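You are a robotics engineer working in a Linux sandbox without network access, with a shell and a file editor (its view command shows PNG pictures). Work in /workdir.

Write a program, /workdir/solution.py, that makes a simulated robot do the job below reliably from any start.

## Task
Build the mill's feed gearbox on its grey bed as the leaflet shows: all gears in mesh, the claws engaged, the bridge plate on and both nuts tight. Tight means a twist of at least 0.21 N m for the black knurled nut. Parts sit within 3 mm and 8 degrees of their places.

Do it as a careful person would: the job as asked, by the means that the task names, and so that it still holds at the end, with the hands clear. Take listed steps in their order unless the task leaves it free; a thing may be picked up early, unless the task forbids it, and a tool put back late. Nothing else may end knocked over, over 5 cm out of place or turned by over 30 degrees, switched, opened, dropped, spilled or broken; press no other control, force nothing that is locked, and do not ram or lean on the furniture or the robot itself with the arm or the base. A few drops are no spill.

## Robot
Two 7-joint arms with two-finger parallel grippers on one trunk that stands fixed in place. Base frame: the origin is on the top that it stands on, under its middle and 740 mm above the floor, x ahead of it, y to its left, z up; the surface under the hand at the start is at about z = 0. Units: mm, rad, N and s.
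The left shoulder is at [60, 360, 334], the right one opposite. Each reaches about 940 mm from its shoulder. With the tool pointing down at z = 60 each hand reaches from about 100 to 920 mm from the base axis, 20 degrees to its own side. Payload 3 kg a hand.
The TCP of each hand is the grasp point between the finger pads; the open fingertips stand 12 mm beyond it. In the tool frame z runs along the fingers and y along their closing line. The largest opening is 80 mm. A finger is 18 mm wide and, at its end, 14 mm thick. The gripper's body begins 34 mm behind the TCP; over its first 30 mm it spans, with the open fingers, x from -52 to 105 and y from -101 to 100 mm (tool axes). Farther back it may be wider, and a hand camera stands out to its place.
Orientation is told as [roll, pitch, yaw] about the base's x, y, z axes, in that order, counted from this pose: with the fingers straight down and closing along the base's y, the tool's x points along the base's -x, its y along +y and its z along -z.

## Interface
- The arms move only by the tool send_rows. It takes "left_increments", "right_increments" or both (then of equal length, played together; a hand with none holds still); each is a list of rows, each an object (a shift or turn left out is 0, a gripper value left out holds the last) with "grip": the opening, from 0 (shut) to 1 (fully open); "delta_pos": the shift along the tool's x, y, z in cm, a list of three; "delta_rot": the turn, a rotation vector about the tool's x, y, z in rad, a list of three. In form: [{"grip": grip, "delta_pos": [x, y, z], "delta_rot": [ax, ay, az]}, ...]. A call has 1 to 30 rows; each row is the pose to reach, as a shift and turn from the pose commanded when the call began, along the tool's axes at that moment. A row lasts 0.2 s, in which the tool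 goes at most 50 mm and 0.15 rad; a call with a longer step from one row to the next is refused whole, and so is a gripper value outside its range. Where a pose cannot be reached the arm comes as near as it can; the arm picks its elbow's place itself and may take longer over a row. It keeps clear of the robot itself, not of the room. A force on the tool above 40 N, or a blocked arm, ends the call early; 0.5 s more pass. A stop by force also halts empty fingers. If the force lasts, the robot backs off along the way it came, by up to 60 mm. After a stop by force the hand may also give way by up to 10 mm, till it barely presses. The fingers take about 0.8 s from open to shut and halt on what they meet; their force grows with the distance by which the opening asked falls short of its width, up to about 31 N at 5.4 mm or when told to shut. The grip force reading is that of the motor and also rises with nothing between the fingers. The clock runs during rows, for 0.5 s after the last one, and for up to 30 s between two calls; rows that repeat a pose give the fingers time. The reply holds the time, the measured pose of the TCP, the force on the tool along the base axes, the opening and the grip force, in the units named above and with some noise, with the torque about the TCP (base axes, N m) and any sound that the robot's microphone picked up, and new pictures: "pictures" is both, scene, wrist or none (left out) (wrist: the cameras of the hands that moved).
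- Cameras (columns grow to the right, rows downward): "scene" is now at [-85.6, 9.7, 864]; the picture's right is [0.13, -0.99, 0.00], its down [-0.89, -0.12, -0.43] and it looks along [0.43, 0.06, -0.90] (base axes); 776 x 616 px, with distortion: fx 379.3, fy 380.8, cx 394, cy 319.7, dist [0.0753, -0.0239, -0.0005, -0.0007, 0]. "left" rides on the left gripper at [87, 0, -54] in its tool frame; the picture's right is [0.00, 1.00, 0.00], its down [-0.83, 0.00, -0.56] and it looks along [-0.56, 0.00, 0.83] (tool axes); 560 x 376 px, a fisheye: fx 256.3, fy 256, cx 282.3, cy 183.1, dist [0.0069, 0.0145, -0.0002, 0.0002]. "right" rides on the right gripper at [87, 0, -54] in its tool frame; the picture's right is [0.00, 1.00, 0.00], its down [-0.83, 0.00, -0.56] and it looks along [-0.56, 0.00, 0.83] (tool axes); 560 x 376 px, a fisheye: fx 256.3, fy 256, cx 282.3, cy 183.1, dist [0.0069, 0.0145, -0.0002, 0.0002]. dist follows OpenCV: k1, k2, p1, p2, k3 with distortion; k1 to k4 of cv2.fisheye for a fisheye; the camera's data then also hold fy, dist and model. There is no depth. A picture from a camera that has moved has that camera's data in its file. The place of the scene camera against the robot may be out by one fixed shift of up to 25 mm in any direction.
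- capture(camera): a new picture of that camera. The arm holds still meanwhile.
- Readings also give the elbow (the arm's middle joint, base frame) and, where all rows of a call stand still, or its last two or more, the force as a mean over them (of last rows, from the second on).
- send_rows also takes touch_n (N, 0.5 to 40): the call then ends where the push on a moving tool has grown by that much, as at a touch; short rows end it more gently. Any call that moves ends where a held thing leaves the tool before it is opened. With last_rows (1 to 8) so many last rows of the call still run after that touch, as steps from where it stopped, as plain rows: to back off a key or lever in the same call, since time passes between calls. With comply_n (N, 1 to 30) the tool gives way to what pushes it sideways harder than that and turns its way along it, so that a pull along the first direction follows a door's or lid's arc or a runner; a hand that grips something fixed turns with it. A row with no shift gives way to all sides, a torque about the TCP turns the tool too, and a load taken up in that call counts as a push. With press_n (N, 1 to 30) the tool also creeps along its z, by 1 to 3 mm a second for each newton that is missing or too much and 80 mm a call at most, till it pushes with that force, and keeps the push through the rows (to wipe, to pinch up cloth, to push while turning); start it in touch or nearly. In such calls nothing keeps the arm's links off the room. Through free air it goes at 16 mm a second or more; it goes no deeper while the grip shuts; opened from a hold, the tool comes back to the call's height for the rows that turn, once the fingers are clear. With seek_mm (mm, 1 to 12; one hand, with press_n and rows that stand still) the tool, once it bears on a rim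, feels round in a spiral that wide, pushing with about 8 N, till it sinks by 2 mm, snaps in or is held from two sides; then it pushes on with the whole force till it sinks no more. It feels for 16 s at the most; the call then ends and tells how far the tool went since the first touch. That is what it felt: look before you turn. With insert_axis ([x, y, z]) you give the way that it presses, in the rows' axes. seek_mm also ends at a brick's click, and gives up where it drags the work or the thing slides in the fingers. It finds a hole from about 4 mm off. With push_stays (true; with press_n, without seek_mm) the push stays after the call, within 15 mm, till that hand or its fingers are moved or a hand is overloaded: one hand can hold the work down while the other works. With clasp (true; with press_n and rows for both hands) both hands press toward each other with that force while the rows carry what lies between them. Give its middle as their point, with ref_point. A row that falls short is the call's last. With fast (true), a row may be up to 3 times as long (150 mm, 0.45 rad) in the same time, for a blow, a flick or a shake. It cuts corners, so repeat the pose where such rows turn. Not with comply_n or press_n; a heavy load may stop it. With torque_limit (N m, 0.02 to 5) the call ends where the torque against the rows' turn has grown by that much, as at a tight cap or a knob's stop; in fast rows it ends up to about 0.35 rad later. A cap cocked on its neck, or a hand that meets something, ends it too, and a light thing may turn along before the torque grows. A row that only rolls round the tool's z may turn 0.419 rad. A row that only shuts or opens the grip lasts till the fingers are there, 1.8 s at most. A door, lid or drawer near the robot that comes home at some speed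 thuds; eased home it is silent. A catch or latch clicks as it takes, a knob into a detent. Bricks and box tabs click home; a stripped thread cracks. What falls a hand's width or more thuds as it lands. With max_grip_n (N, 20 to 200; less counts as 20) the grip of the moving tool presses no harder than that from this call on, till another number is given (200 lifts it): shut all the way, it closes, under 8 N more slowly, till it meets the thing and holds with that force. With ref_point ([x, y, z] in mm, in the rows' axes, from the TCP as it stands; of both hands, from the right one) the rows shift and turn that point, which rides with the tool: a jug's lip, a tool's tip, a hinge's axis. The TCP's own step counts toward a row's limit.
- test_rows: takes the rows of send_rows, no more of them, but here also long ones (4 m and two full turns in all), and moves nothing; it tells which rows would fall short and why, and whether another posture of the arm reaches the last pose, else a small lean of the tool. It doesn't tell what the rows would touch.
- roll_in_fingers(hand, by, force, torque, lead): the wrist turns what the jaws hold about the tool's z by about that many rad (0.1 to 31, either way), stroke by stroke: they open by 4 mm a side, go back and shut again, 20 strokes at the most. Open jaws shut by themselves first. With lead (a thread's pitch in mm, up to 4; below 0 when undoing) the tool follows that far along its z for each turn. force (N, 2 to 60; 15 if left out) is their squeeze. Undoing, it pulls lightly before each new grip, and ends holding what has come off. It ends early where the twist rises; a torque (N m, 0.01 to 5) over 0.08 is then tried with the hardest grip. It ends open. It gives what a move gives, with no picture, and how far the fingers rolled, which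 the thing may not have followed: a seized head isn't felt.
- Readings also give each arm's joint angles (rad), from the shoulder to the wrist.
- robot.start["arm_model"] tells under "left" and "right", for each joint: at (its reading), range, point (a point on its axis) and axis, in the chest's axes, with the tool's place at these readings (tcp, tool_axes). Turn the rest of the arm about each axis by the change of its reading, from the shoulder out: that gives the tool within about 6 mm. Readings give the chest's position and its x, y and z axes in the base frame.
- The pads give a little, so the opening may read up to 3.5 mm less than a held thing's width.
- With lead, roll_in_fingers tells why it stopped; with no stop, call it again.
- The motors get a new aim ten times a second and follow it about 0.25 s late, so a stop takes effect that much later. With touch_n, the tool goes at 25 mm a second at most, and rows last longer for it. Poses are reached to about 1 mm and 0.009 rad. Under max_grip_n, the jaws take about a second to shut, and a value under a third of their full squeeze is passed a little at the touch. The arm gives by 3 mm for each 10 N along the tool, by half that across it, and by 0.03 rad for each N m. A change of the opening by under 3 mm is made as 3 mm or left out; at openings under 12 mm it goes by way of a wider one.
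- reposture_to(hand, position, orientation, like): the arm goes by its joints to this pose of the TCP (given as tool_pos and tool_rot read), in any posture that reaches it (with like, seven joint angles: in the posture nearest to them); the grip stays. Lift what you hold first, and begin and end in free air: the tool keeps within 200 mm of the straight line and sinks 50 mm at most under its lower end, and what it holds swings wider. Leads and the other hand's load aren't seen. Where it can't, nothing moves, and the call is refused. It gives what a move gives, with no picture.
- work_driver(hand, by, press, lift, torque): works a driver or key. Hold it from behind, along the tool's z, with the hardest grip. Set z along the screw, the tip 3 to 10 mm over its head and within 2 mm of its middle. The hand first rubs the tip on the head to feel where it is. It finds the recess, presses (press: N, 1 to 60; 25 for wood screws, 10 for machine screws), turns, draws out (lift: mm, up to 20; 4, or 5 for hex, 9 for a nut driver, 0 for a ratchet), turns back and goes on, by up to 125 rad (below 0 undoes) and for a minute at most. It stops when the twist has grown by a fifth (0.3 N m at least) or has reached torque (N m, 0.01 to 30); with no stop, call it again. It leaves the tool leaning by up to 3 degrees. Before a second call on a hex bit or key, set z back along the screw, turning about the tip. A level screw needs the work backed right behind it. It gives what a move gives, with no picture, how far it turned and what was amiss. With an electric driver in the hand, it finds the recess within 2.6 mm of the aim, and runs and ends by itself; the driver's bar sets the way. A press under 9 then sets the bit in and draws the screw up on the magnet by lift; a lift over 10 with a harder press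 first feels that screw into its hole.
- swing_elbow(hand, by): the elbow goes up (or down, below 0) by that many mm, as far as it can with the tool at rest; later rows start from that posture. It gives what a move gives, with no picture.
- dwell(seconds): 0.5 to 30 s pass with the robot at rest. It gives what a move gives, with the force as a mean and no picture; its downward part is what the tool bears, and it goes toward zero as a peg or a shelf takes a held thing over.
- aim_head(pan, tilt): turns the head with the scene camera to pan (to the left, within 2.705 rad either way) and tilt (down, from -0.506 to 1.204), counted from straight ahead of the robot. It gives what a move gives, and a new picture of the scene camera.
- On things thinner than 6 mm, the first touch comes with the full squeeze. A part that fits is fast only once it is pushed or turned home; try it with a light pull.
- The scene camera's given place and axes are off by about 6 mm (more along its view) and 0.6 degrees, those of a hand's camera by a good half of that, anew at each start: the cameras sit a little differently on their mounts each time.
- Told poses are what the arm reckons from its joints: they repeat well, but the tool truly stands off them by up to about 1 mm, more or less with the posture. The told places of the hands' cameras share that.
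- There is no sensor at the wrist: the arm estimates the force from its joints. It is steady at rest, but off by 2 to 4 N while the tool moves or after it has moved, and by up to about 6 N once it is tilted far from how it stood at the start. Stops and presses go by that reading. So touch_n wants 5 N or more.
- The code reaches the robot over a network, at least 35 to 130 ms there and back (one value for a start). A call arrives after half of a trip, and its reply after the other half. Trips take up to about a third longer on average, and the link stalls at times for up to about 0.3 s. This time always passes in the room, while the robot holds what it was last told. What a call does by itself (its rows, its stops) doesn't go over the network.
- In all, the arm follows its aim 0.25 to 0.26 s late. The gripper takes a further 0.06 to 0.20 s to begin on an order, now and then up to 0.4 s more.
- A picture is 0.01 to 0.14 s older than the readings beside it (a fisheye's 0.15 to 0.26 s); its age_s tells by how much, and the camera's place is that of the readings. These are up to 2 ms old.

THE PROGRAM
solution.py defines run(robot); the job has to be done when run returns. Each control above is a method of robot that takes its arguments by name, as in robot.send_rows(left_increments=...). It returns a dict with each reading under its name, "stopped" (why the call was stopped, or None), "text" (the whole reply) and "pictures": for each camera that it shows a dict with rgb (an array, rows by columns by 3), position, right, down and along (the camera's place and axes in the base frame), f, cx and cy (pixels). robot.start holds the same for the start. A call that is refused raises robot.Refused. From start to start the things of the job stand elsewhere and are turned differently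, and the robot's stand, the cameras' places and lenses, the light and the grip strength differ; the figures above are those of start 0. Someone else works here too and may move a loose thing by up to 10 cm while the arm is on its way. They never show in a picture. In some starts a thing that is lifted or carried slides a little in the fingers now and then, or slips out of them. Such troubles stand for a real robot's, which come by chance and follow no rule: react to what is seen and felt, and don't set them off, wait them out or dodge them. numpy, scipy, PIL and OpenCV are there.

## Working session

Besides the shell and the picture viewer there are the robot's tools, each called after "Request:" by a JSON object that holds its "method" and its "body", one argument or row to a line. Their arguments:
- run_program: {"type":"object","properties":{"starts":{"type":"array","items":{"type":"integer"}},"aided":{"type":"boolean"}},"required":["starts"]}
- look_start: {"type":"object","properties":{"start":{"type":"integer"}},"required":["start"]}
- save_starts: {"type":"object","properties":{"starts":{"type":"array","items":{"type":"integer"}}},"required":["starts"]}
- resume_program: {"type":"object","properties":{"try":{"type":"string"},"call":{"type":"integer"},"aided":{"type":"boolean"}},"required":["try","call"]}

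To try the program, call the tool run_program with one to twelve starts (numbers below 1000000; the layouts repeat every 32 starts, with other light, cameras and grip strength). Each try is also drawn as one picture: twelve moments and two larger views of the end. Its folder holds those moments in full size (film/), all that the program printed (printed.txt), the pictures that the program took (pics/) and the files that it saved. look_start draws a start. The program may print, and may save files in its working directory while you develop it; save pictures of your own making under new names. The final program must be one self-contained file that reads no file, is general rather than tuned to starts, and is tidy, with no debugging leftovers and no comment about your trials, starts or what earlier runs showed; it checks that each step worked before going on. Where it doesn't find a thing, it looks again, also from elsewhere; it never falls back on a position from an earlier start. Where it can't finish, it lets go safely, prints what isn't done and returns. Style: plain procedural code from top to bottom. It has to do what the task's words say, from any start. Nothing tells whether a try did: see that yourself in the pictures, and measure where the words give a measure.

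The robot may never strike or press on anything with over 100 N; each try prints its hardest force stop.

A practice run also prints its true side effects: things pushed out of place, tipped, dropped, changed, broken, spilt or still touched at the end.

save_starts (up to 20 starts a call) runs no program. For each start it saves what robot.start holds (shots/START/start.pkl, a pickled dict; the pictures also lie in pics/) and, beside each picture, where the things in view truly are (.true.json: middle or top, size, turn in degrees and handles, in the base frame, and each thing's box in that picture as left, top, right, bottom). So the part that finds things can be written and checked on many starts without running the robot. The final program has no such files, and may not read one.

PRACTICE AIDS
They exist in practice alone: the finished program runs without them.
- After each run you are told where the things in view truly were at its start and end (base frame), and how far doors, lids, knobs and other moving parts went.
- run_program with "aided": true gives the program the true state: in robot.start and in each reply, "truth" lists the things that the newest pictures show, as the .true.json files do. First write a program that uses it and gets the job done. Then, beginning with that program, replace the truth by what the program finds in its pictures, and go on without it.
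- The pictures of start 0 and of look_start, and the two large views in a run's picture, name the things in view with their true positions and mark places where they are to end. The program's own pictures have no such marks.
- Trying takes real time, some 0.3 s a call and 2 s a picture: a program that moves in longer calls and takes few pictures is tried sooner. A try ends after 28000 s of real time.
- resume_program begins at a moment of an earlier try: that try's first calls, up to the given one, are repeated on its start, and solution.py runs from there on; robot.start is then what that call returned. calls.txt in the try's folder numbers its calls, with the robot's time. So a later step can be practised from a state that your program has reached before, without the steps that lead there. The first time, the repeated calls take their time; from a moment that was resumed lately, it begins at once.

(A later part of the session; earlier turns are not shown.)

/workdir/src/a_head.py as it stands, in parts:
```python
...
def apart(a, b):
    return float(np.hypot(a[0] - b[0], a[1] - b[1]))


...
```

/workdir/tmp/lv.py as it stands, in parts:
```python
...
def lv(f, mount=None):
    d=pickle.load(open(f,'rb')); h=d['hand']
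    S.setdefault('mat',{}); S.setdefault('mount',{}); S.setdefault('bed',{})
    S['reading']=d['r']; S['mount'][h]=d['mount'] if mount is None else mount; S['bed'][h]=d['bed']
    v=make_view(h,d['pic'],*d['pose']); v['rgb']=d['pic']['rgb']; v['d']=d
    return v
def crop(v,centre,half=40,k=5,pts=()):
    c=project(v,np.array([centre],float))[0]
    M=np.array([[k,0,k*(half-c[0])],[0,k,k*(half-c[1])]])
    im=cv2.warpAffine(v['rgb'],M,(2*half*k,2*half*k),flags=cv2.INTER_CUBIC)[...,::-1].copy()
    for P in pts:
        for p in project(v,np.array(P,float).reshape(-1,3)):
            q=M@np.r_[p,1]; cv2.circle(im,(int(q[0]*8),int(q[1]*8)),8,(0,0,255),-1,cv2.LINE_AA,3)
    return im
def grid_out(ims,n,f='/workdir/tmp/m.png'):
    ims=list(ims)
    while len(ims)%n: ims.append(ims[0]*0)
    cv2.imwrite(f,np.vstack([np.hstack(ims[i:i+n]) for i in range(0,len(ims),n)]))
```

```bash
cd /workdir && cat src/c_see.py src/d_fit.py src/e_survey.py; cat tmp/lv.py tmp/mock.py
```

```text
# ---------------------------------------------------------------- pictures

def make_view(hand, picture, pos, axes):
    """A hand camera's picture, with its colours told against those of the green mat."""
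    logs = np.log(cv2.GaussianBlur(picture['rgb'].astype(np.float32), (0, 0), .7) + 4)
    smooth = cv2.GaussianBlur(logs, (0, 0), 2)
    green = (2 * smooth[..., 1] - smooth[..., 0] - smooth[..., 2] > .28) & (smooth[..., 1] > 3.3)
    green[:, :40] = green[:, -40:] = green[310:] = False
    if green.sum() > 8000 or hand not in S['mat']:
        S['mat'][hand] = np.median(smooth[green] if green.any() else smooth.reshape(-1, 3), 0)
    logs -= S['mat'][hand]
    colours = np.dstack([logs.mean(2), logs[..., 0] - logs[..., 1], logs[..., 2] - logs[..., 1]])
    view = dict(hand=hand, pos=pos, axes=axes, colours=colours, dist=np.array(picture['dist']),
                focal=np.array([picture['f'], picture['fy']]), centre=np.array([picture['cx'], picture['cy']]))
    view['open'] = open_pixels(view)
    return view


def camera_place(view):
    pos, axes = S['mount'][view['hand']]
    return view['pos'] + view['axes'] @ pos, view['axes'] @ axes


def project(view, points):
    pos, axes = camera_place(view)
    seen = (points - pos) @ axes
    off = np.hypot(seen[..., 0], seen[..., 1]) + 1e-9
    angle = np.arctan2(off, seen[..., 2])
    bent = angle * np.polyval(np.r_[view['dist'][::-1], 1.], angle ** 2)
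    return seen[..., :2] * (bent / off)[..., None] * view['focal'] + view['centre']


def open_pixels(view):
    """The part of the picture that is inside the lens and not hidden by the hand."""
    mask = np.zeros(view['colours'].shape[:2], np.float32)
    cv2.circle(mask, np.int32(view['centre']), 275, 1, -1)
    mask[:2] = mask[308:] = 0
    inner = S['reading'][view['hand'] + '_gripper_width'] / 2
    for side in (-1, 1):
        corners = np.array([(x, side * y, z) for x in (-14, 14)
                            for y, z in ((inner - 4, 16), (inner + 18, 16), (inner + 31, -20), (inner - 4, -34))])
        outline = cv2.convexHull(np.int32(project(view, view['pos'] + corners @ view['axes'].T)))
        cv2.fillConvexPoly(mask, outline, 0)
    return mask


def sample(image, pixels):
    flat = np.float32(pixels).reshape(-1, pixels.shape[-2], 2)
    values = cv2.remap(image, flat[..., 0], flat[..., 1], cv2.INTER_LINEAR)
    return values.reshape(pixels.shape[:-1] + image.shape[2:])


def likeness(view, colour):
    middle, spread = COLOURS[colour]
    return np.exp(-.5 * (((view['colours'] - np.float32(middle)) / np.float32(spread)) ** 2).sum(2))


def shows(view, point, radius):
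    return sample(view['open'], project(view, point + radius * RING)).mean() > .9


# ---------------------------------------------------------------- finding things by their colour

def mosaic(views, colour, grid, z):
    """How much the level z looks like that colour, mostly as the nearest views show it."""
    total, weight = np.zeros((2,) + grid.shape[:2], np.float32)
    points = grid + z * UP
    for view in views:
        pixels = project(view, points)
        distance = np.linalg.norm(points - camera_place(view)[0], axis=2)
        share = np.float32(sample(view['open'], pixels) * (400 / np.maximum(distance, 300)) ** 6)
        total += share * sample(likeness(view, colour), pixels)
        weight += share
    return total / (weight + .01)


def mean_over(image, mask):
    return cv2.filter2D(image, -1, np.float32(mask) / max(mask.sum(), 1), borderType=cv2.BORDER_CONSTANT)


def round_scores(views, kind, grid):
    """For each place, how much a standing part of that kind seems to be there."""
    part, cell = THINGS[kind], grid[1, 0, 0] - grid[0, 0, 0]
    inner, outer, z = part['face']
    reach = cell * np.ceil((outer + 12) / cell)
    radius = np.linalg.norm(floor_grid((0, 0), reach, reach, cell), axis=2)
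    top = mosaic(views, part['colour'], grid, z)
    score = mean_over(top, (radius >= inner) & (radius <= outer))
    score -= .8 * mean_over(top, (radius > outer + 5) & (radius < outer + 11))
    score -= .4 * mean_over(top, radius < min(inner, 8.5) - 2)
    return score


def long_scores(views, kind, grid, yaws):
    """For each place, how much a flat thing of that kind seems to be there, and how it is turned."""
    size, cell = np.array(THINGS[kind]['size']), grid[1, 0, 0] - grid[0, 0, 0]
    reach = cell * np.ceil((size[0] / 2 + 20) / cell)
    around = floor_grid((0, 0), reach, reach, cell)
    top = mosaic(views, THINGS[kind]['colour'], grid, size[2])
    scores = []
    for yaw in yaws:
        out = np.abs(around @ turn(UP, yaw))[..., :2] - size[:2] / 2
        beside, beyond = (out[..., 0] < 0) & (abs(out[..., 1] - 6) < 4), (out[..., 1] < 0) & (abs(out[..., 0] - 6) < 4)
        scores.append(mean_over(top, out.max(2) < 0) - .5 * mean_over(top, beside) - .3 * mean_over(top, beyond))
    return np.max(scores, 0), np.array(yaws)[np.argmax(scores, 0)]


def peaks(score, grid, count, spacing=20.):
    """The best places of a score map, as (score, place, index)."""
    score, found = score.copy(), []
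    for _ in range(count):
        index = np.unravel_index(score.argmax(), score.shape)
        found.append((float(score[index]), grid[index].copy(), index))
        score[np.linalg.norm(grid - grid[index], axis=2) < spacing] = -9
    return found


# ---------------------------------------------------------------- measuring things by their edges

def best_place(score, centre, directions, reach, steps=(1., .3, .1)):
    """Searches along these directions, from coarse to fine, for the place with the highest score."""
    for step in steps:
        count = np.ceil(reach / step)
        offsets = np.stack(np.meshgrid(*[np.arange(-count, count + 1) * step] * len(directions)), -1)
        places = centre + offsets.reshape(-1, len(directions)) @ np.array(directions)
        scores = score(places)
        centre, reach = places[scores.argmax()], step
    return centre, float(scores.max())


def change_between(view, before, after):
    """The change of colour from one set of pixels to another, zero where they are hidden."""
    change = sample(view['colours'], after) - sample(view['colours'], before)
    return change * (sample(view['open'], before) * sample(view['open'], after) > .99)[..., None]


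def find_hole(view, near, radius, reach):
    """The middle of a dark round hole in a level face, and its contrast."""
    pixel_size = np.linalg.norm(near - camera_place(view)[0]) / view['focal'][0]
    for margin in (.4 * radius, pixel_size):
        def darkness(places):
            inside, outside = (project(view, places[:, None] + r * RING) for r in (radius - margin, radius + margin))
            return change_between(view, inside, outside)[..., 0].mean(1)
        near, contrast = best_place(darkness, near, LEVEL, reach)
        reach = 1.
    return near, contrast


def outline(thing, eye):
    """Points on those edges of a round thing that show from the eye, counted from its foot, and the edges' directions."""
    shape, axes = THINGS[thing['kind']], axes_of(thing)
    eye = (eye - thing['place']) @ axes
    points = [radius * RING + z * UP for radius, z in shape['rims']]
    directions = [np.cross(UP, RING)] * len(points)
    for radius, bottom, top in shape['body']:
        heights = np.arange(bottom + 3, top - 2, 3.)[:, None] * UP
        for side in (-1, 1):
            points.append(heights + radius * heading(bearing(eye) + side * np.arccos(radius / max(np.hypot(*eye[:2]), radius))))
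            directions.append(np.tile(UP, (len(heights), 1)))
    points, directions = np.vstack(points), np.vstack(directions)
    rays = points[:, None] + np.arange(2., 60., 1.5)[:, None] * eye / np.linalg.norm(eye)
    off_axis, along = np.hypot(rays[..., 0], rays[..., 1]), rays[..., 2]
    hidden = np.any([(off_axis < radius - .5) & (along > bottom + .5) & (along < top - 1) for radius, bottom, top in shape['body']], (0, 2))
    return points[~hidden] @ axes.T, directions[~hidden] @ axes.T


def fit_edges(views, thing, directions, reach):
    """The place, within reach along these directions, at which a round thing's edges show best, and how well."""
    outlines = []
    for view in views:
        points, along = outline(thing, camera_place(view)[0])
        along = project(view, thing['place'] + points + along) - project(view, thing['place'] + points)
        outlines.append((view, points, along[:, ::-1] * (1, -1) / (np.linalg.norm(along, axis=1, keepdims=True) + 1e-9)))

    def sharpness(places):
        scores = []
        for view, points, across in outlines:
            pixels = project(view, places[:, None] + points)
            change = change_between(view, pixels - across, pixels + across) * np.float32([1., 1.5, 1.5])
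            scores.append(np.tanh(np.linalg.norm(change, axis=-1) / .3).mean(1))
        return np.min(scores, 0)
    return best_place(sharpness, thing['place'], directions, reach)


def fit_plate(view, plate):
    """Measures the plate's place, and which way round it lies, by its holes. Tells whether enough of them showed."""
    holes = [(along - BED_MIDDLE, HOLE_RADIUS) for along in AXLE_PLACES] + [(along - BED_MIDDLE, 4.3) for along in STUD_PLACES]
    top = plate['place'] + height_of('plate') * UP
    for yaw in (plate['yaw'], plate['yaw'] + np.pi):
        found = [(along, *find_hole(view, top + along * heading(yaw), radius, 6.)) for along, radius in holes]
        found = [(along, *place) for along, place, contrast in found if contrast > .3]
        if len(found) >= 3:
            alongs, places = np.array(found)[:, :1], np.array(found)[:, 1:]
            line = heading(bearing(((alongs - alongs.mean()) * places).sum(0)))
            middles = places - alongs * line
            log('   plate holes', alongs.ravel(), np.ptp(middles, axis=0))  #DBG
            if np.ptp(middles, axis=0).max() < 2.5:
                plate.update(place=at_height(np.median(middles, 0), plate['place'][2]), yaw=bearing(line))
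                return True
    return False


# ---------------------------------------------------------------- looking round

def look_round(hand, spots):
    views = []
    for spot in spots:
        pos, axes = around_shoulder(hand, *spot)
        if S['bed'] and abs(pos[1] - S['bed'][hand][1]) > KIT_REACH + 100:
            continue
        if travel(hand, pos, axes):
            views.append(look(hand))
    return views


def look_over_bench():
    return [view for hand in S['hands'] for view in look_round(hand, NEAR_SPOTS + FAR_SPOTS)]


def find_bed():
    grid = floor_grid((300, 0), 300, 900, 3.)
    for shift in (0., .25):
        for hand in HANDS:
            S['views'] += look_round(hand, [(inward + shift, *rest) for inward, *rest in NEAR_SPOTS])
        scores, yaws = long_scores(S['views'], 'bed', grid, np.pi / 2 + np.arange(-.5, .51, .05))
        score, place, index = peaks(scores, grid, 1)[0]
        log('bed', score, place, yaws[index])  #DBG
        if score > .4:
            S['bed'] = {hand: np.r_[place[:2], yaws[index]] for hand in HANDS}
            return
    raise Stuck('the bed was not found')


def fit_mount(hand, views):
    """Fits how a camera really sits on its hand, and where the bed is, to the bed's holes in these views."""
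    def misses(values, sightings):
        S['mount'][hand] = MOUNT[0] + values[:3], MOUNT[1] @ cv2.Rodrigues(values[3:6])[0]
        S['bed'][hand] = values[6:]
        errors = [project(view, on_bed(hand, along, BED_TOP)) - pixel for view, along, pixel in sightings]
        return np.r_[np.ravel(errors) / .3, values[:3] / 4, values[3:6] / .008]

    values = np.r_[np.zeros(6), S['bed'][hand]]
    for reach in (22., 8., 3.):
        sightings = []
        for view in views:
            for along in AXLE_PLACES:
                place, contrast = find_hole(view, on_bed(hand, along, BED_TOP), HOLE_RADIUS, reach)
                if contrast > .12 and sample(view['open'], project(view, place + 8 * RING)).min() > .99:
                    sightings.append((view, along, project(view, place)))
        if len(sightings) < 9:
            return False
        values = least_squares(misses, values, loss='soft_l1', x_scale='jac', args=(sightings,)).x
    errors = np.abs(misses(values, sightings)[:-6]) * .3
    log('mount', hand, len(sightings), values[:3], values[3:6] * 1000, values[6:8], round(values[8], 4), 'px', np.percentile(errors, [50, 90, 100]))  #DBG
    return np.median(errors) < .5


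def orient_bed(hand, views):
    """The studs stand at unequal distances from the middle axle; they tell which end of the bed is which."""
    evidence = [sum(fit_edges([view], dict(kind='stud', place=on_bed(hand, way * along, BED_TOP), yaw=0., lean=0.), LEVEL, 1.)[1]
                    for view in views for along in STUD_PLACES) for way in (1, -1)]
    log('studs', hand, evidence)  #DBG
    if evidence[1] > evidence[0]:
        S['bed'][hand] = S['bed'][hand] + (0., 0., np.pi)


def calibrate(hand):
    """Looks at the bed's holes from places along it, with the hand turned all ways. Tells whether the fit is good."""
    views = []
    for shift in (0., .35):
        for twist, along, z in ((-1.8, -70, 145), (-1.1, 70, 215), (-.4, 70, 145), (.3, -70, 215),
                                (1., -70, 145), (1.7, 70, 145), (2.4, 0, 215), (3., 0, 145)):
            line = on_bed(hand, along) - shoulder(hand)
            pos, axes = around_shoulder(hand, SIDE[hand] * bearing(line), np.clip(np.hypot(*line[:2]), 340, 740), z)
            if travel(hand, pos, turn(UP, SIDE[hand] * (twist + shift)) @ axes):
                views.append(look(hand))
        if fit_mount(hand, views):
            orient_bed(hand, views)
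            S['views'] += views[1::2]
            return True
    return False


def survey():
    """Finds the bed, calibrates the arms that reach it, and takes pictures of all the bench around it."""
    find_bed()
    for hand in HANDS[::-1]:
        if apart(on_bed(hand, 0.), shoulder(hand)) < 800 and calibrate(hand):
            S['hands'].append(hand)
            S['views'] += look_round(hand, FAR_SPOTS)
    if not S['hands']:
        raise Stuck("the bed's holes could not be measured")
    S['views'] = [view for view in S['views'] if view['hand'] in S['hands']]


# ---------------------------------------------------------------- what stands where

def best_spot(views, kind, grid, others, near=None):
    """The likeliest place on the grid for a loose thing of that kind, clear of the others, as (score, place, yaw)."""
    if is_flat(kind):
        scores, yaws = long_scores(views, kind, grid, np.arange(0, np.pi, .05))
    else:
        scores, yaws = round_scores(views, kind, grid), np.zeros(grid.shape[:2])
    for other in others:
        scores[footprint(other, grid, 7.)] = -1
    scores[np.abs(grid[..., 1] - on_bed(S['hands'][0], 0.)[1]) > KIT_REACH] -= .3
    if near is not None:
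        scores[np.linalg.norm(grid - near, axis=2) > 9] = -1
    score, place, index = peaks(scores, grid, 1)[0]
    return score, place, yaws[index]


def take_stock():
    """Lists the bed and the kit's parts, the most distinct kinds first."""
    hand = S['hands'][0]
    for kind in ('bed', 'lugs'):
        add_thing(kind, on_bed(hand, BED_MIDDLE), S['bed'][hand][2], loose=False)
    for along in STUD_PLACES:
        add_thing('stud', on_bed(hand, along, BED_TOP), loose=False)
    grid = floor_grid((290, S['bed'][hand][1]), 290, KIT_REACH + 60, 2.)
    for kind in ('stand', 'plate', 'cream gear', 'steel gear', 'brass gear', 'bush', 'bush', 'bush',
                 'pillar', 'pillar', 'spacer', 'black gear', 'nut', 'nut'):
        score, place, yaw = best_spot(S['views'], kind, grid, S['things'])
        add_thing(kind, place, yaw)
        log('stock', kind, place, '%.2f' % score, 'err %.1f' % terr(S['things'][-1]))  #DBG
        if kind == 'stand':
            for along in STAND_PLACES:
                add_thing('axle', at_height(place + along * heading(yaw), STAND_FLOOR))
    S['stock'] = [dict(thing) for thing in S['things']]


def map_clutter():
    """Whatever else hides the mat from all sides is in the way, and so is the wall. Leaflets lean away from their foot."""
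    cell, levels = 8., np.array([3., 15., 28., 42., 56., 70., 90., 115., 145., 180., 220.])
    bed = on_bed(S['hands'][0], 0.)
    grid = floor_grid((480, bed[1]), 256, KIT_REACH + 200, cell)
    points = grid + levels[:, None, None, None] * UP
    solid = np.ones(points.shape[:-1], bool)
    for view in S['views']:
        mat = cv2.erode(np.float32(likeness(view, 'mat') > .2) * view['open'], np.ones((3, 3)))
        solid &= sample(mat, project(view, points)) < .5
    solid[5:] = np.logical_and.accumulate(solid[5:])
    for thing in S['things']:
        solid[:, footprint(thing, grid, 22.)] = False
    for hand in HANDS:
        solid[3:, np.linalg.norm(grid - at_height(shoulder(hand), 0), axis=2) < 260] = False
    height = (solid * (1.15 * levels + 6)[:, None, None]).max(0)
    for row in np.flatnonzero(grid[:, 0, 0] > 480):
        height[row] = np.minimum(height[row], height[row - 1] + 1.45 * cell + 4 * (height[row - 1] == 0))
    layers = [grid[height > z] + np.minimum(height[height > z], z + 20)[:, None] * UP for z in np.arange(0., 270., 20.)]
    wall = [(bed[0] + WALL_DISTANCE, y, z) for y in np.arange(-1000., 1000., 25.) for z in np.arange(0., 600., 25.)]
    S['clutter'] = np.vstack(layers + [wall])
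    S['height'] = (grid, height)  #DBG


import sys,glob,pickle
exec(open('/workdir/solution.py').read())
def lv(f, mount=None):
    d=pickle.load(open(f,'rb')); h=d['hand']
    S.setdefault('mat',{}); S.setdefault('mount',{}); S.setdefault('bed',{})
    S['reading']=d['r']; S['mount'][h]=d['mount'] if mount is None else mount; S['bed'][h]=d['bed']
    v=make_view(h,d['pic'],*d['pose']); v['rgb']=d['pic']['rgb']; v['d']=d
    return v
def crop(v,centre,half=40,k=5,pts=()):
    c=project(v,np.array([centre],float))[0]
    M=np.array([[k,0,k*(half-c[0])],[0,k,k*(half-c[1])]])
    im=cv2.warpAffine(v['rgb'],M,(2*half*k,2*half*k),flags=cv2.INTER_CUBIC)[...,::-1].copy()
    for P in pts:
        for p in project(v,np.array(P,float).reshape(-1,3)):
            q=M@np.r_[p,1]; cv2.circle(im,(int(q[0]*8),int(q[1]*8)),8,(0,0,255),-1,cv2.LINE_AA,3)
    return im
def grid_out(ims,n,f='/workdir/tmp/m.png'):
    ims=list(ims)
    while len(ims)%n: ims.append(ims[0]*0)
    cv2.imwrite(f,np.vstack([np.hstack(ims[i:i+n]) for i in range(0,len(ims),n)]))
import sys,pickle,time
exec(open('/workdir/solution.py').read())
log=print
def load(path):
    S.clear(); S.update(pickle.load(open(path,'rb'))); S['reading']={}; S['views']=[]
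def show(p): return p and ('%.1f'%p[0],p[2],p[3]['name'],'later',np.array(p[3]['later']),p[4])
```

```bash
cd /workdir && cut -c1-190 runs/039_start80/log.txt | grep -v "try lean" | grep -v "way not clear" | sed -n '46,130p'; grep -c "way not" runs/039_start80/log.txt
```

```text
   test_rows right [223.25 217.36 260.  ] row 1 (row 1: the arm would meet the other arm; short by 53.0 mm and 0.087 rad; no clear posture reaches the l
   test_rows right [ 15.37 238.34 260.  ] row 1 (row 1: the arm would meet the other arm; short by 274.0 mm and 0.436 rad; no clear posture reaches the 
   STANDING [(array([236.3 , 335.52,  20.  ]), 0.504689633846283), (array([235.7 , 336.02,   6.  ]), 0.5534029603004456)] [([235.0, 338.0, 25.0], 90)]
('axle', 0.0, 5.0) right (0.0, 0.0, 0.0, 24.0, 0) [246.83 338.97   6.  ] lean 0.00 cost 17.6 True t 299.1
   test_rows right [246.83 338.97  69.  ] row 1, 2 (row 1: the arm would meet the other arm; short by 12.0 mm and 0.017 rad; no clear posture reaches th
   test_rows right [246.83 338.97  69.  ] row 1, 2 (row 1: the arm would meet the other arm; short by 12.0 mm and 0.017 rad; no clear posture reaches th
('axle', 0.0, 5.0) left (0.55, 0.0, 0.0, 24.0, -34) [235.7  336.02   6.  ] lean 0.00 cost 13.3 True t 307.6
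('axle', 0.0, 5.0) left (0.55, 0.0, 0.0, 24.0, -34) [246.83 338.97   6.  ] lean 0.00 cost 26.9 True t 324.6
('axle', 0.0, 5.0) left (0.7, 0.0, 0.0, 24.0, -42) [235.7  336.02   6.  ] lean 0.00 cost 27.9 True t 333.2
('axle', 0.0, 5.0) left (0.7, 0.0, 0.0, 24.0, -42) [246.83 338.97   6.  ] lean 0.00 cost 42.0 True t 341.7
('axle', 0.0, 5.0) left (0.85, 0.0, 0.0, 24.0, -47) [235.7  336.02   6.  ] lean 0.00 cost 44.0 True t 350.3
('axle', 0.0, 5.0) left (0.85, 0.0, 0.0, 24.0, -47) [246.83 338.97   6.  ] lean 0.00 cost 57.7 True t 358.5
('axle', 0.0, 5.0) left (0.95, 0.0, 0.0, 24.0, -50) [235.7  336.02   6.  ] lean 0.00 cost 60.2 True t 366.9
('axle', 0.0, 5.0) left (0.95, 0.0, 0.0, 24.0, -50) [246.83 338.97   6.  ] lean 0.00 cost 74.1 True t 375.1
('axle', 0.0, 5.0) right (0.85, 0.0, 0.0, 24.0, -47) [235.7  336.02   6.  ] lean 0.00 cost 82.8 True t 383.2
   fit axle [240.2  338.42   6.  ] moved [4.5 2.4 0. ] 0.00 score 0.65 truth 5.1
   grip right width 9.4 [ 0.33 -0.12 -0.28]
   down [ 0.37  0.21 20.7 ] stopped in row 9 ( [1.3, -1.4, -1.2]
   STOP send_rows stopped in row 5 (right hand): it sank and bears again, or is held from two sides; the commanded pose is now the measured one [array([267.1,  58.5,  70.7]), array([145.1, 8
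   SEEK [262.1   57.48   5.41] 427.7 stopped in row 5 (right hand): it sank and bears again, or is held from two sides; the commanded pose is now the measured one
   down [0.17 0.02 5.52]  [1.8, -2.5, 6.6]
SAVE step2 t 432.6
('axle', -52.5, 5.0) right (0.55, 0.0, 0.0, 24.0, -34) [246.83 338.97   6.  ] lean 0.00 cost 87.1 True t 432.6
   fit axle [239.63 340.17   6.  ] moved [-7.2  1.2  0. ] 0.00 score 0.46 truth 8.4
   grip right width 0.0 [ 0.07  0.03 -0.13]
   PICK FAILED [ 0.07  0.03 -0.13] None 0.0
   STANDING [(array([228.53, 351.37,  20.  ]), 0.5667712688446045), (array([231.13, 350.57,   6.  ]), 0.7115534543991089)] [([233.0, 335.0, 25.0], 90)]
('axle', -52.5, 5.0) left (0.55, 0.0, 0.0, 24.0, -34) [231.13 350.57   6.  ] lean 0.00 cost 11.6 True t 460.9
   fit axle [224.83 349.07   6.  ] moved [-6.3 -1.5  0. ] 0.00 score 0.42 truth 16.3
   TOUCHED 0.0 [ 6.35  1.73 65.77] False
   PICK FAILED [ 6.35  1.73 65.77] None 23.8
('axle', -52.5, 5.0) left (0.7, 0.0, 0.0, 24.0, -42) [224.83 349.07   6.  ] lean 0.00 cost 25.4 True t 491.3
   fit axle [228.33 342.27   6.  ] moved [ 3.5 -6.8  0. ] 0.00 score 0.50 truth 8.6
   grip left width 0.0 [ 0.02  0.53 -0.08]
   PICK FAILED [ 0.02  0.53 -0.08] None 0.0
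   STANDING [(array([234.13, 335.87,  20.  ]), 0.6484325528144836), (array([235.83, 334.37,   6.  ]), 0.6589701175689697)] [([233.0, 335.0, 25.0], 90)]
('axle', -52.5, 5.0) left (0.55, 0.0, 0.0, 24.0, -34) [235.83 334.37   6.  ] lean 0.00 cost 10.3 True t 533.1
   fit axle [242.23 336.07   6.  ] moved [6.4 1.7 0. ] 0.00 score 0.50 truth 9.3
   grip left width 0.0 [-0.43 -0.17 -0.13]
   PICK FAILED [-0.43 -0.17 -0.13] None 0.0
   STANDING [(array([235.53, 336.97,  20.  ]), 0.42707914113998413), (array([229.63, 339.27,   6.  ]), 0.48502078652381897)] [([233.0, 335.0, 25.0], 90)]
('axle', -52.5, 5.0) left (0.55, 0.0, 0.0, 24.0, -34) [229.63 339.27   6.  ] lean 0.00 cost 11.7 True t 575.9
   fit axle [229.43 332.17   6.  ] moved [-0.2 -7.1  0. ] 0.00 score 0.59 truth 4.6
   TOUCHED 0.0 [ 0.25  6.73 77.27] False
   PICK FAILED [ 0.25  6.73 77.27] None 24.3
('axle', -52.5, 5.0) left (0.7, 0.0, 0.0, 24.0, -42) [229.43 332.17   6.  ] lean 0.00 cost 25.0 True t 591.8
   fit axle [230.13 338.07   6.  ] moved [0.7 5.9 0. ] 0.00 score 0.63 truth 4.2
   grip left width 0.0 [-0.35  0.55  0.12]
   PICK FAILED [-0.35  0.55  0.12] None 0.0
   STANDING [(array([235.43, 333.37,  20.  ]), 0.6408506035804749), (array([236.73, 332.57,   6.  ]), 0.6926209330558777)] [([233.0, 335.0, 25.0], 90)]
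('axle', -52.5, 5.0) left (0.55, 0.0, 0.0, 24.0, -34) [236.73 332.57   6.  ] lean 0.00 cost 10.2 True t 632.5
   fit axle [242.83 335.77   6.  ] moved [6.1 3.2 0. ] 0.00 score 0.49 truth 9.9
   grip left width 0.0 [ 0.27 -0.17  0.67]
   PICK FAILED [ 0.27 -0.17  0.67] None 0.0
   STANDING [(array([235.53, 336.17,  20.  ]), 0.43630796670913696), (array([229.93, 341.27,   6.  ]), 0.4862607717514038)] [([233.0, 335.0, 25.0], 90)]
('axle', -52.5, 5.0) left (0.55, 0.0, 0.0, 24.0, -34) [229.93 341.27   6.  ] lean 0.00 cost 11.8 True t 678.6
   fit axle [234.43 333.77   6.  ] moved [ 4.5 -7.5  0. ] 0.00 score 0.39 truth 1.9
   STANDING [(array([234.63, 333.97,  20.  ]), 0.7030001282691956), (array([235.33, 332.77,   6.  ]), 0.7076314687728882)] [([233.0, 335.0, 25.0], 90)]
('axle', -52.5, 5.0) left (0.55, 0.0, 0.0, 24.0, -34) [235.33 332.77   6.  ] lean 0.00 cost 10.3 True t 711.6
   fit axle [229.23 331.97   6.  ] moved [-6.1 -0.8  0. ] 0.00 score 0.51 truth 4.8
   TOUCHED 0.0 [ 0.77  0.33 31.57] False
   PICK FAILED [ 0.77  0.33 31.57] None 23.7
('axle', -52.5, 5.0) left (0.7, 0.0, 0.0, 24.0, -42) [229.23 331.97   6.  ] lean 0.00 cost 25.0 True t 728.1
   fit axle [230.63 337.27   6.  ] moved [1.4 5.3 0. ] 0.00 score 0.61 truth 3.3
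   grip left width 0.0 [0.55 0.25 0.12]
   PICK FAILED [0.55 0.25 0.12] None 0.0
   STANDING [(array([236.63, 332.37,  20.  ]), 0.6482138633728027), (array([237.03, 332.17,   6.  ]), 0.6978554725646973)] [([233.0, 335.0, 25.0], 90)]
('axle', -52.5, 5.0) left (0.55, 0.0, 0.0, 24.0, -34) [237.03 332.17   6.  ] lean 0.00 cost 10.1 True t 769.2
   fit axle [242.83 336.77   6.  ] moved [5.8 4.6 0. ] 0.00 score 0.51 truth 10.0
   grip left width 0.0 [-0.13  0.13 -0.13]
   PICK FAILED [-0.13  0.13 -0.13] None 0.0
   STANDING [(array([235.53, 337.07,  20.  ]), 0.4260379374027252), (array([229.63, 341.17,   6.  ]), 0.5457016825675964)] [([233.0, 335.0, 25.0], 90)]
('axle', -52.5, 5.0) left (0.55, 0.0, 0.0, 24.0, -34) [229.63 341.17   6.  ] lean 0.00 cost 11.8 True t 812.5
   fit axle [228.13 333.67   6.  ] moved [-1.5 -7.5  0. ] 0.00 score 0.51 truth 5.0
   TOUCHED 0.0 [ 1.08  7.67 75.77] False
   PICK FAILED [ 1.08  7.67 75.77] None 23.7
('axle', -52.5, 5.0) left (0.7, 0.0, 0.0, 24.0, -42) [228.13 333.67   6.  ] lean 0.00 cost 25.1 True t 827.0
   fit axle [230.23 338.57   6.  ] moved [2.1 4.9 0. ] 0.00 score 0.64 truth 4.5
   grip left width 0.0 [-0.25  0.15  0.22]
   PICK FAILED [-0.25  0.15  0.22] None 0.0
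   STANDING [(array([235.23, 333.27,  20.  ]), 0.6726372838020325), (array([235.83, 332.77,   6.  ]), 0.6754354238510132)] [([233.0, 335.0, 25.0], 90)]
('axle', -52.5, 5.0) left (0.55, 0.0, 0.0, 24.0, -34) [235.83 332.77   6.  ] lean 0.00 cost 10.2 True t 867.7
   fit axle [241.93 335.77   6.  ] moved [6.1 3.  0. ] 0.00 score 0.49 truth 9.0
   grip left width 0.0 [-0.53  0.13 -0.63]
   PICK FAILED [-0.53  0.13 -0.63] None 0.0
235
```

```bash
cd /workdir && ls runs/039_start80 | head -80 | tr '\n' ' '; cat tmp/hm2.py
```

```text
calls.txt film film.png log.txt pics printed.txt solution.py step1.state step2.state survey.state v000_v.pkl v001_v.pkl v002_v.pkl v003_v.pkl v004_v.pkl v005_v.pkl v006_v.pkl v007_v.pkl v008_v.pkl v009_v.pkl v010_v.pkl v011_v.pkl v012_v.pkl v013_v.pkl v014_v.pkl v015_v.pkl v016_v.pkl v017_v.pkl v018_v.pkl v019_v.pkl v020_v.pkl v021_v.pkl v022_v.pkl v023_v.pkl v024_v.pkl v025_v.pkl v026_v.pkl v027_v.pkl v028_v.pkl v029_v.pkl v030_high_axle.pkl v031_low_axle.pkl v032_close_axle.pkl v033_close_axle.pkl v034_high_axle.pkl v035_low_axle.pkl v036_high_axle.pkl v037_low_axle.pkl v038_close_axle.pkl v039_close_axle.pkl v040_search_axle.pkl v041_close_axle.pkl v042_close_axle.pkl v043_high_axle.pkl v044_low_axle.pkl v045_high_axle.pkl v046_low_axle.pkl v047_close_axle.pkl v048_high_axle.pkl v049_low_axle.pkl v050_high_axle.pkl v051_low_axle.pkl v052_close_axle.pkl v053_close_axle.pkl v054_high_axle.pkl v055_low_axle.pkl v056_close_axle.pkl v057_close_axle.pkl v058_high_axle.pkl v059_low_axle.pkl v060_high_axle.pkl v061_low_axle.pkl v062_close_axle.pkl v063_close_axle.pkl v064_high_axle.pkl v065_low_axle.pkl v066_close_axle.pkl v067_close_axle.pkl v068_high_axle.pkl v069_low_axle.pkl exec(open('/workdir/tmp/mock.py').read())
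import glob
ims=[]
for d in sys.argv[1:]:
    load('/workdir/runs/%s/survey.state'%d)
    im=np.full((420,760,3),255,np.uint8); cy=S['bed']['left'][1]
    def px(p): return (int(380-(p[1]-cy)*.55),int(410-p[0]*.55))
    P=obstacles('right',None); P=P[np.argsort(P[:,2])]
    for p in P:
        col=cv2.applyColorMap(np.uint8([[min(p[2],255)]]),cv2.COLORMAP_JET)[0,0]
        cv2.circle(im,px(p),2,[int(x) for x in col],-1)
    T={}
    for f in glob.glob('/workdir/runs/%s/v0[0-3]*.pkl'%d):
        for t in pickle.load(open(f,'rb'))['truth'] or []:
            if 'leaflet' in t['name']: T[t['name']]=t
    for t in T.values():
        print(d,{k:v for k,v in t.items() if k!='box'})
        c=np.array(t['centre']); R=turn(UP,np.radians(t['yaw']))
        q=[px(c+R@(a*t['size'][0]/2,b*t['size'][1]/2,0)) for a,b in ((1,1),(1,-1),(-1,-1),(-1,1))]
        cv2.polylines(im,[np.int32(q)],True,(0,0,0),1)
    cv2.putText(im,d,(3,14),0,.5,(0,0,0)); ims.append(im)
while len(ims)%2: ims.append(ims[0]*0)
cv2.imwrite('/workdir/tmp/m.png',np.vstack([np.hstack(ims[i:i+2]) for i in range(0,len(ims),2)]))
```

```bash
cd /workdir && python3 tmp/hm2.py 039_start80 039_start79 | cut -c1-250
```

```text
039_start80 {'name': 'handwheel leaflet', 'centre': [631.0, -630.0, 133.0], 'size': [420.0, 193.0, 265.0], 'yaw': -90.0, 'tilt': 0, 'foot_top_z': [0.0, 265.0]}
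039_start79 {'name': 'gearbox leaflet', 'centre': [631.0, 0.0, 133.0], 'size': [420.0, 193.0, 265.0], 'yaw': -90.0, 'tilt': 0, 'foot_top_z': [0.0, 265.0]}
039_start79 {'name': 'handwheel leaflet', 'centre': [631.0, -680.0, 133.0], 'size': [420.0, 193.0, 265.0], 'yaw': -90.0, 'tilt': 0, 'foot_top_z': [0.0, 265.0]}
```

View /workdir/tmp/m.png

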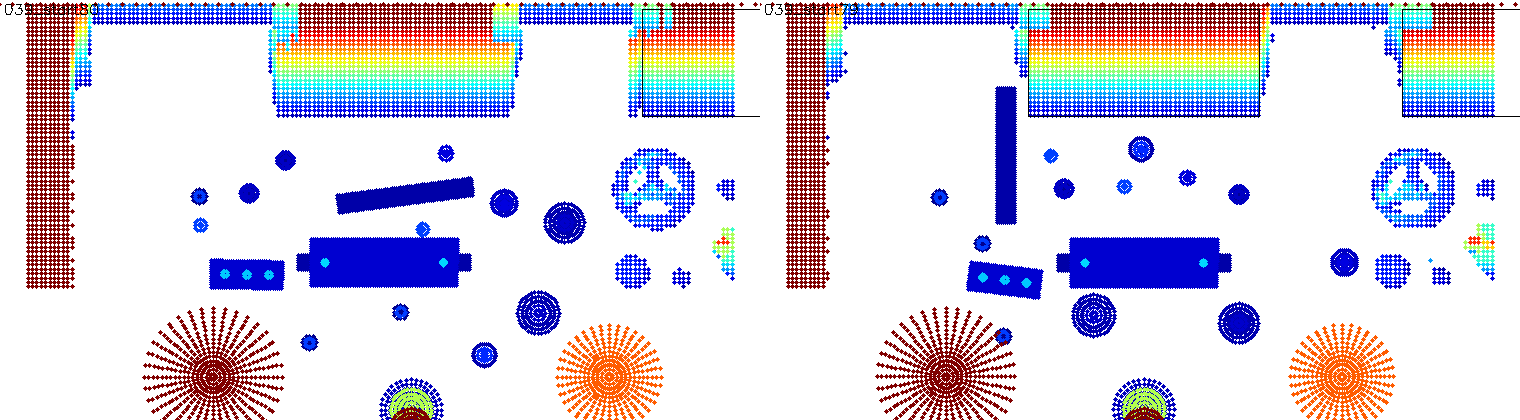

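```bash
cd /workdir && cat > tmp/t.py <<'E'
exec(open('/workdir/tmp/lv.py').read())
ims=[]
for f in sorted(glob.glob('/workdir/runs/039_start80/v0[0-2]*.pkl')):
    v=lv(f)
    if v['pos'][1]>480:
        print(f[-12:],v['pos']); ims.append(v['rgb'][...,::-1].copy())
grid_out(ims[:4],2)
E
python3 tmp/t.py
```

```text
0/v004_v.pkl [435.6 497.  299.9]
```

View /workdir/tmp/m.png

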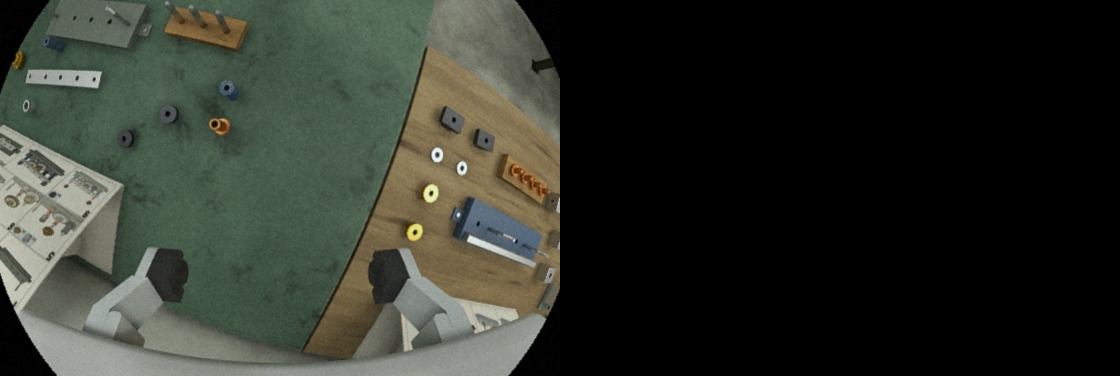

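```bash
cd /workdir && cat > tmp/t.py <<'E'
exec(open('/workdir/tmp/lv.py').read())
ims=[]
for f in sorted(glob.glob('/workdir/runs/039_start79/v*close*.pkl')):
    v=lv(f)
    T=[t for t in v['d']['truth'] or [] if 'axle' in t['name'] and t['tilt']==26]
    if T and apart(v['pos'],T[0]['centre'])<130:
        print(f[-22:],v['pos'],T[0]['centre'],T[0]['yaw'],T[0]['foot_top_z'],T[0]['size']); ims.append(crop(v,T[0]['centre'],80,3))
for f in sorted(glob.glob('/workdir/runs/039_start80/v0[34]*close*.pkl'))[:7]:
    v=lv(f); print(f[-22:],v['pos']); ims.append(crop(v,(240,320,30),80,3))
grid_out(ims[:12],4)
E
python3 tmp/t.py
```

```text
79/v053_close_axle.pkl [246.  291.6 105.1] [242.0, 305.0, 48.0] -113.0 [11.0, 86.0] [10.0, 10.0, 76.0]
79/v054_close_axle.pkl [260.9 300.3 105.1] [242.0, 305.0, 48.0] -113.0 [11.0, 86.0] [10.0, 10.0, 76.0]
79/v077_close_axle.pkl [276.6 299.7 158.1] [242.0, 305.0, 48.0] -113.0 [11.0, 86.0] [10.0, 10.0, 76.0]
79/v078_close_axle.pkl [276.1 299.2 105.2] [242.0, 305.0, 48.0] -113.0 [11.0, 86.0] [10.0, 10.0, 76.0]
79/v097_close_axle.pkl [275.6 299.4 104.8] [242.0, 305.0, 48.0] -113.0 [11.0, 86.0] [10.0, 10.0, 76.0]
79/v098_close_axle.pkl [275.8 298.6 105. ] [242.0, 305.0, 48.0] -113.0 [11.0, 86.0] [10.0, 10.0, 76.0]
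80/v032_close_axle.pkl [249.7 271.6 105. ]
80/v033_close_axle.pkl [249.8 271.3 105.1]
80/v038_close_axle.pkl [255.1 284.6 105.3]
80/v039_close_axle.pkl [261.2 307.8 104.9]
80/v041_close_axle.pkl [242.2 309.3 105.3]
80/v042_close_axle.pkl [265.7 325.1 105.6]
80/v047_close_axle.pkl [252.  328.2 105.1]
```

View /workdir/tmp/m.png

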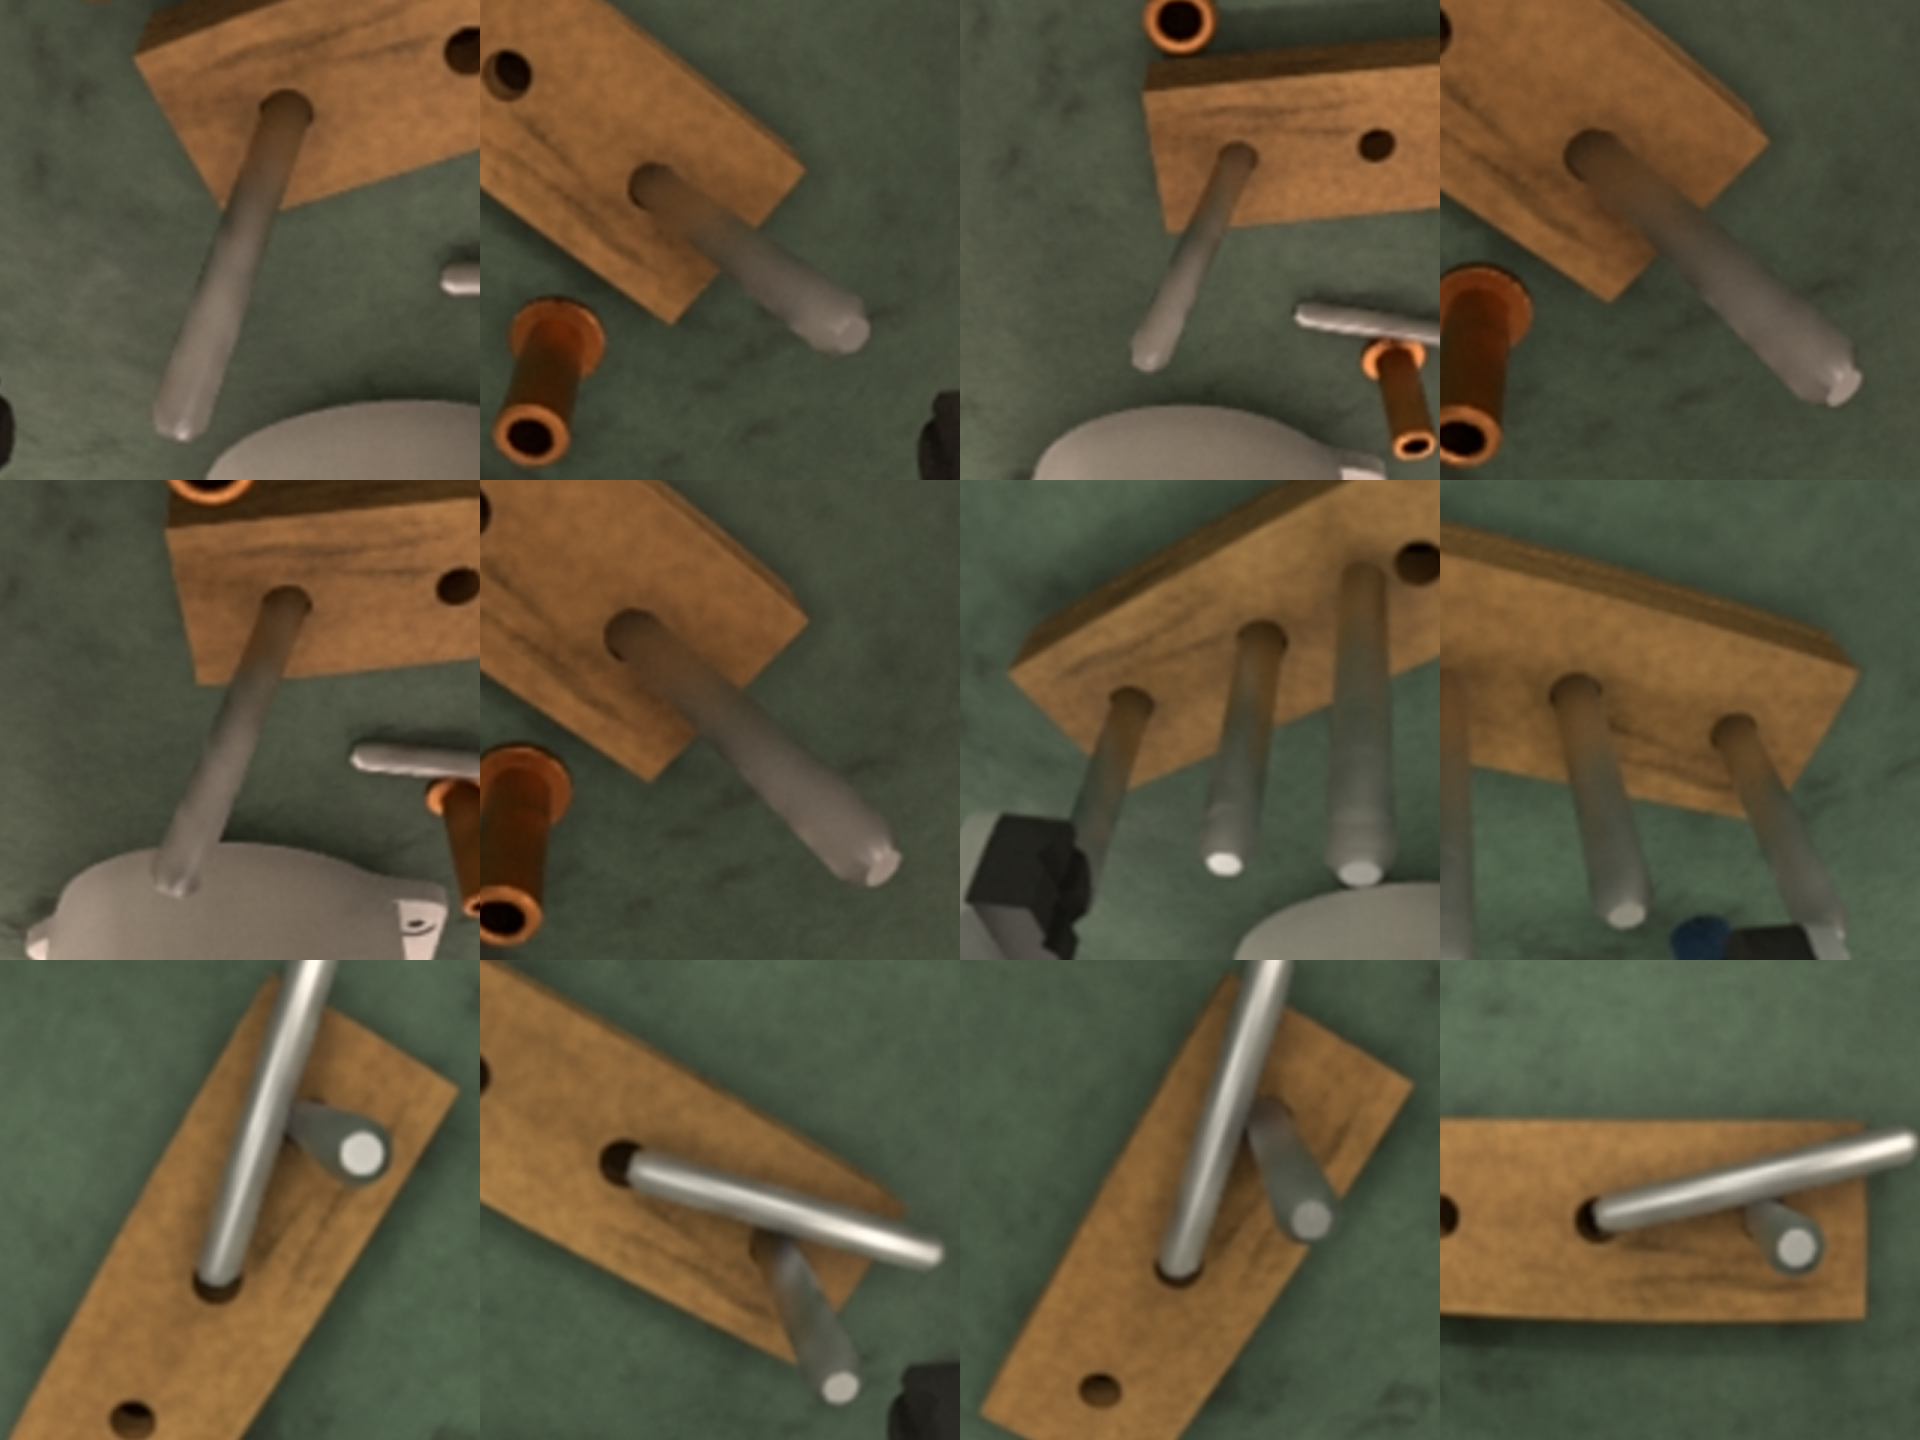

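```bash
cd /workdir && python3 -c "
import cv2,scipy,numpy; print(cv2.__version__, scipy.__version__, numpy.__version__); print(cv2.createLineSegmentDetector())"; nproc; ls runs/*/*close_axle.pkl | cut -d/ -f2 | sort | uniq -c; cat tmp/ed.py; cat build.py
```

```text
4.12.0 1.16.1 2.3.5
< cv2.LineSegmentDetector 0x7f7d720a17d0>
2
     20 034_start73
     20 034_start74
     17 035_start75
     18 035_start76
     10 035_start77
      2 039_start78
     27 039_start79
     29 039_start80
def edit(f,*pairs):
    f='/workdir/src/'+f; s=open(f).read()
    for x,y in pairs:
        assert s.count(x)==1,(x,s.count(x)); s=s.replace(x,y)
    open(f,'w').write(s)
def between(f,a,b,new):
    f='/workdir/src/'+f; s=open(f).read()
    i=s.index(a); j=s.index(b,i+1) if b else len(s)
    open(f,'w').write(s[:i]+new+s[j:])
import sys,glob,re
mode=sys.argv[1]
s=''.join(open(f).read() for f in sorted(glob.glob('/workdir/src/[a-h]_*.py')))
if mode=='final':
    s=''.join(l for l in s.splitlines(True) if '#DBG' not in l).rstrip()+'\n'
else:
    s=s.rstrip()+'\n\n\n'+open('/workdir/src/y_dbg.py').read()
    if mode!='dbg': s+=open(f'/workdir/src/z_{mode}.py').read()
open('/workdir/solution.py','w').write(s)
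compile(s,'solution.py','exec'); print(len(s.splitlines()),'lines')
import dis,builtins,types
ns={}; code=compile(s,'solution.py','exec'); exec(code,ns)
used=set()
def walk(c):
    for i in dis.get_instructions(c):
        if i.opname in('LOAD_GLOBAL','LOAD_NAME'):
            used.add(i.argval)
            if i.argval not in ns and not hasattr(builtins,i.argval): print('UNDEFINED',i.argval,'in',c.co_name)
    for k in c.co_consts:
        if isinstance(k,types.CodeType): walk(k)
walk(code)
if mode=='final': print('unused:',[n for n in ns if n not in used and not n.startswith('__') and n!='run'])
```

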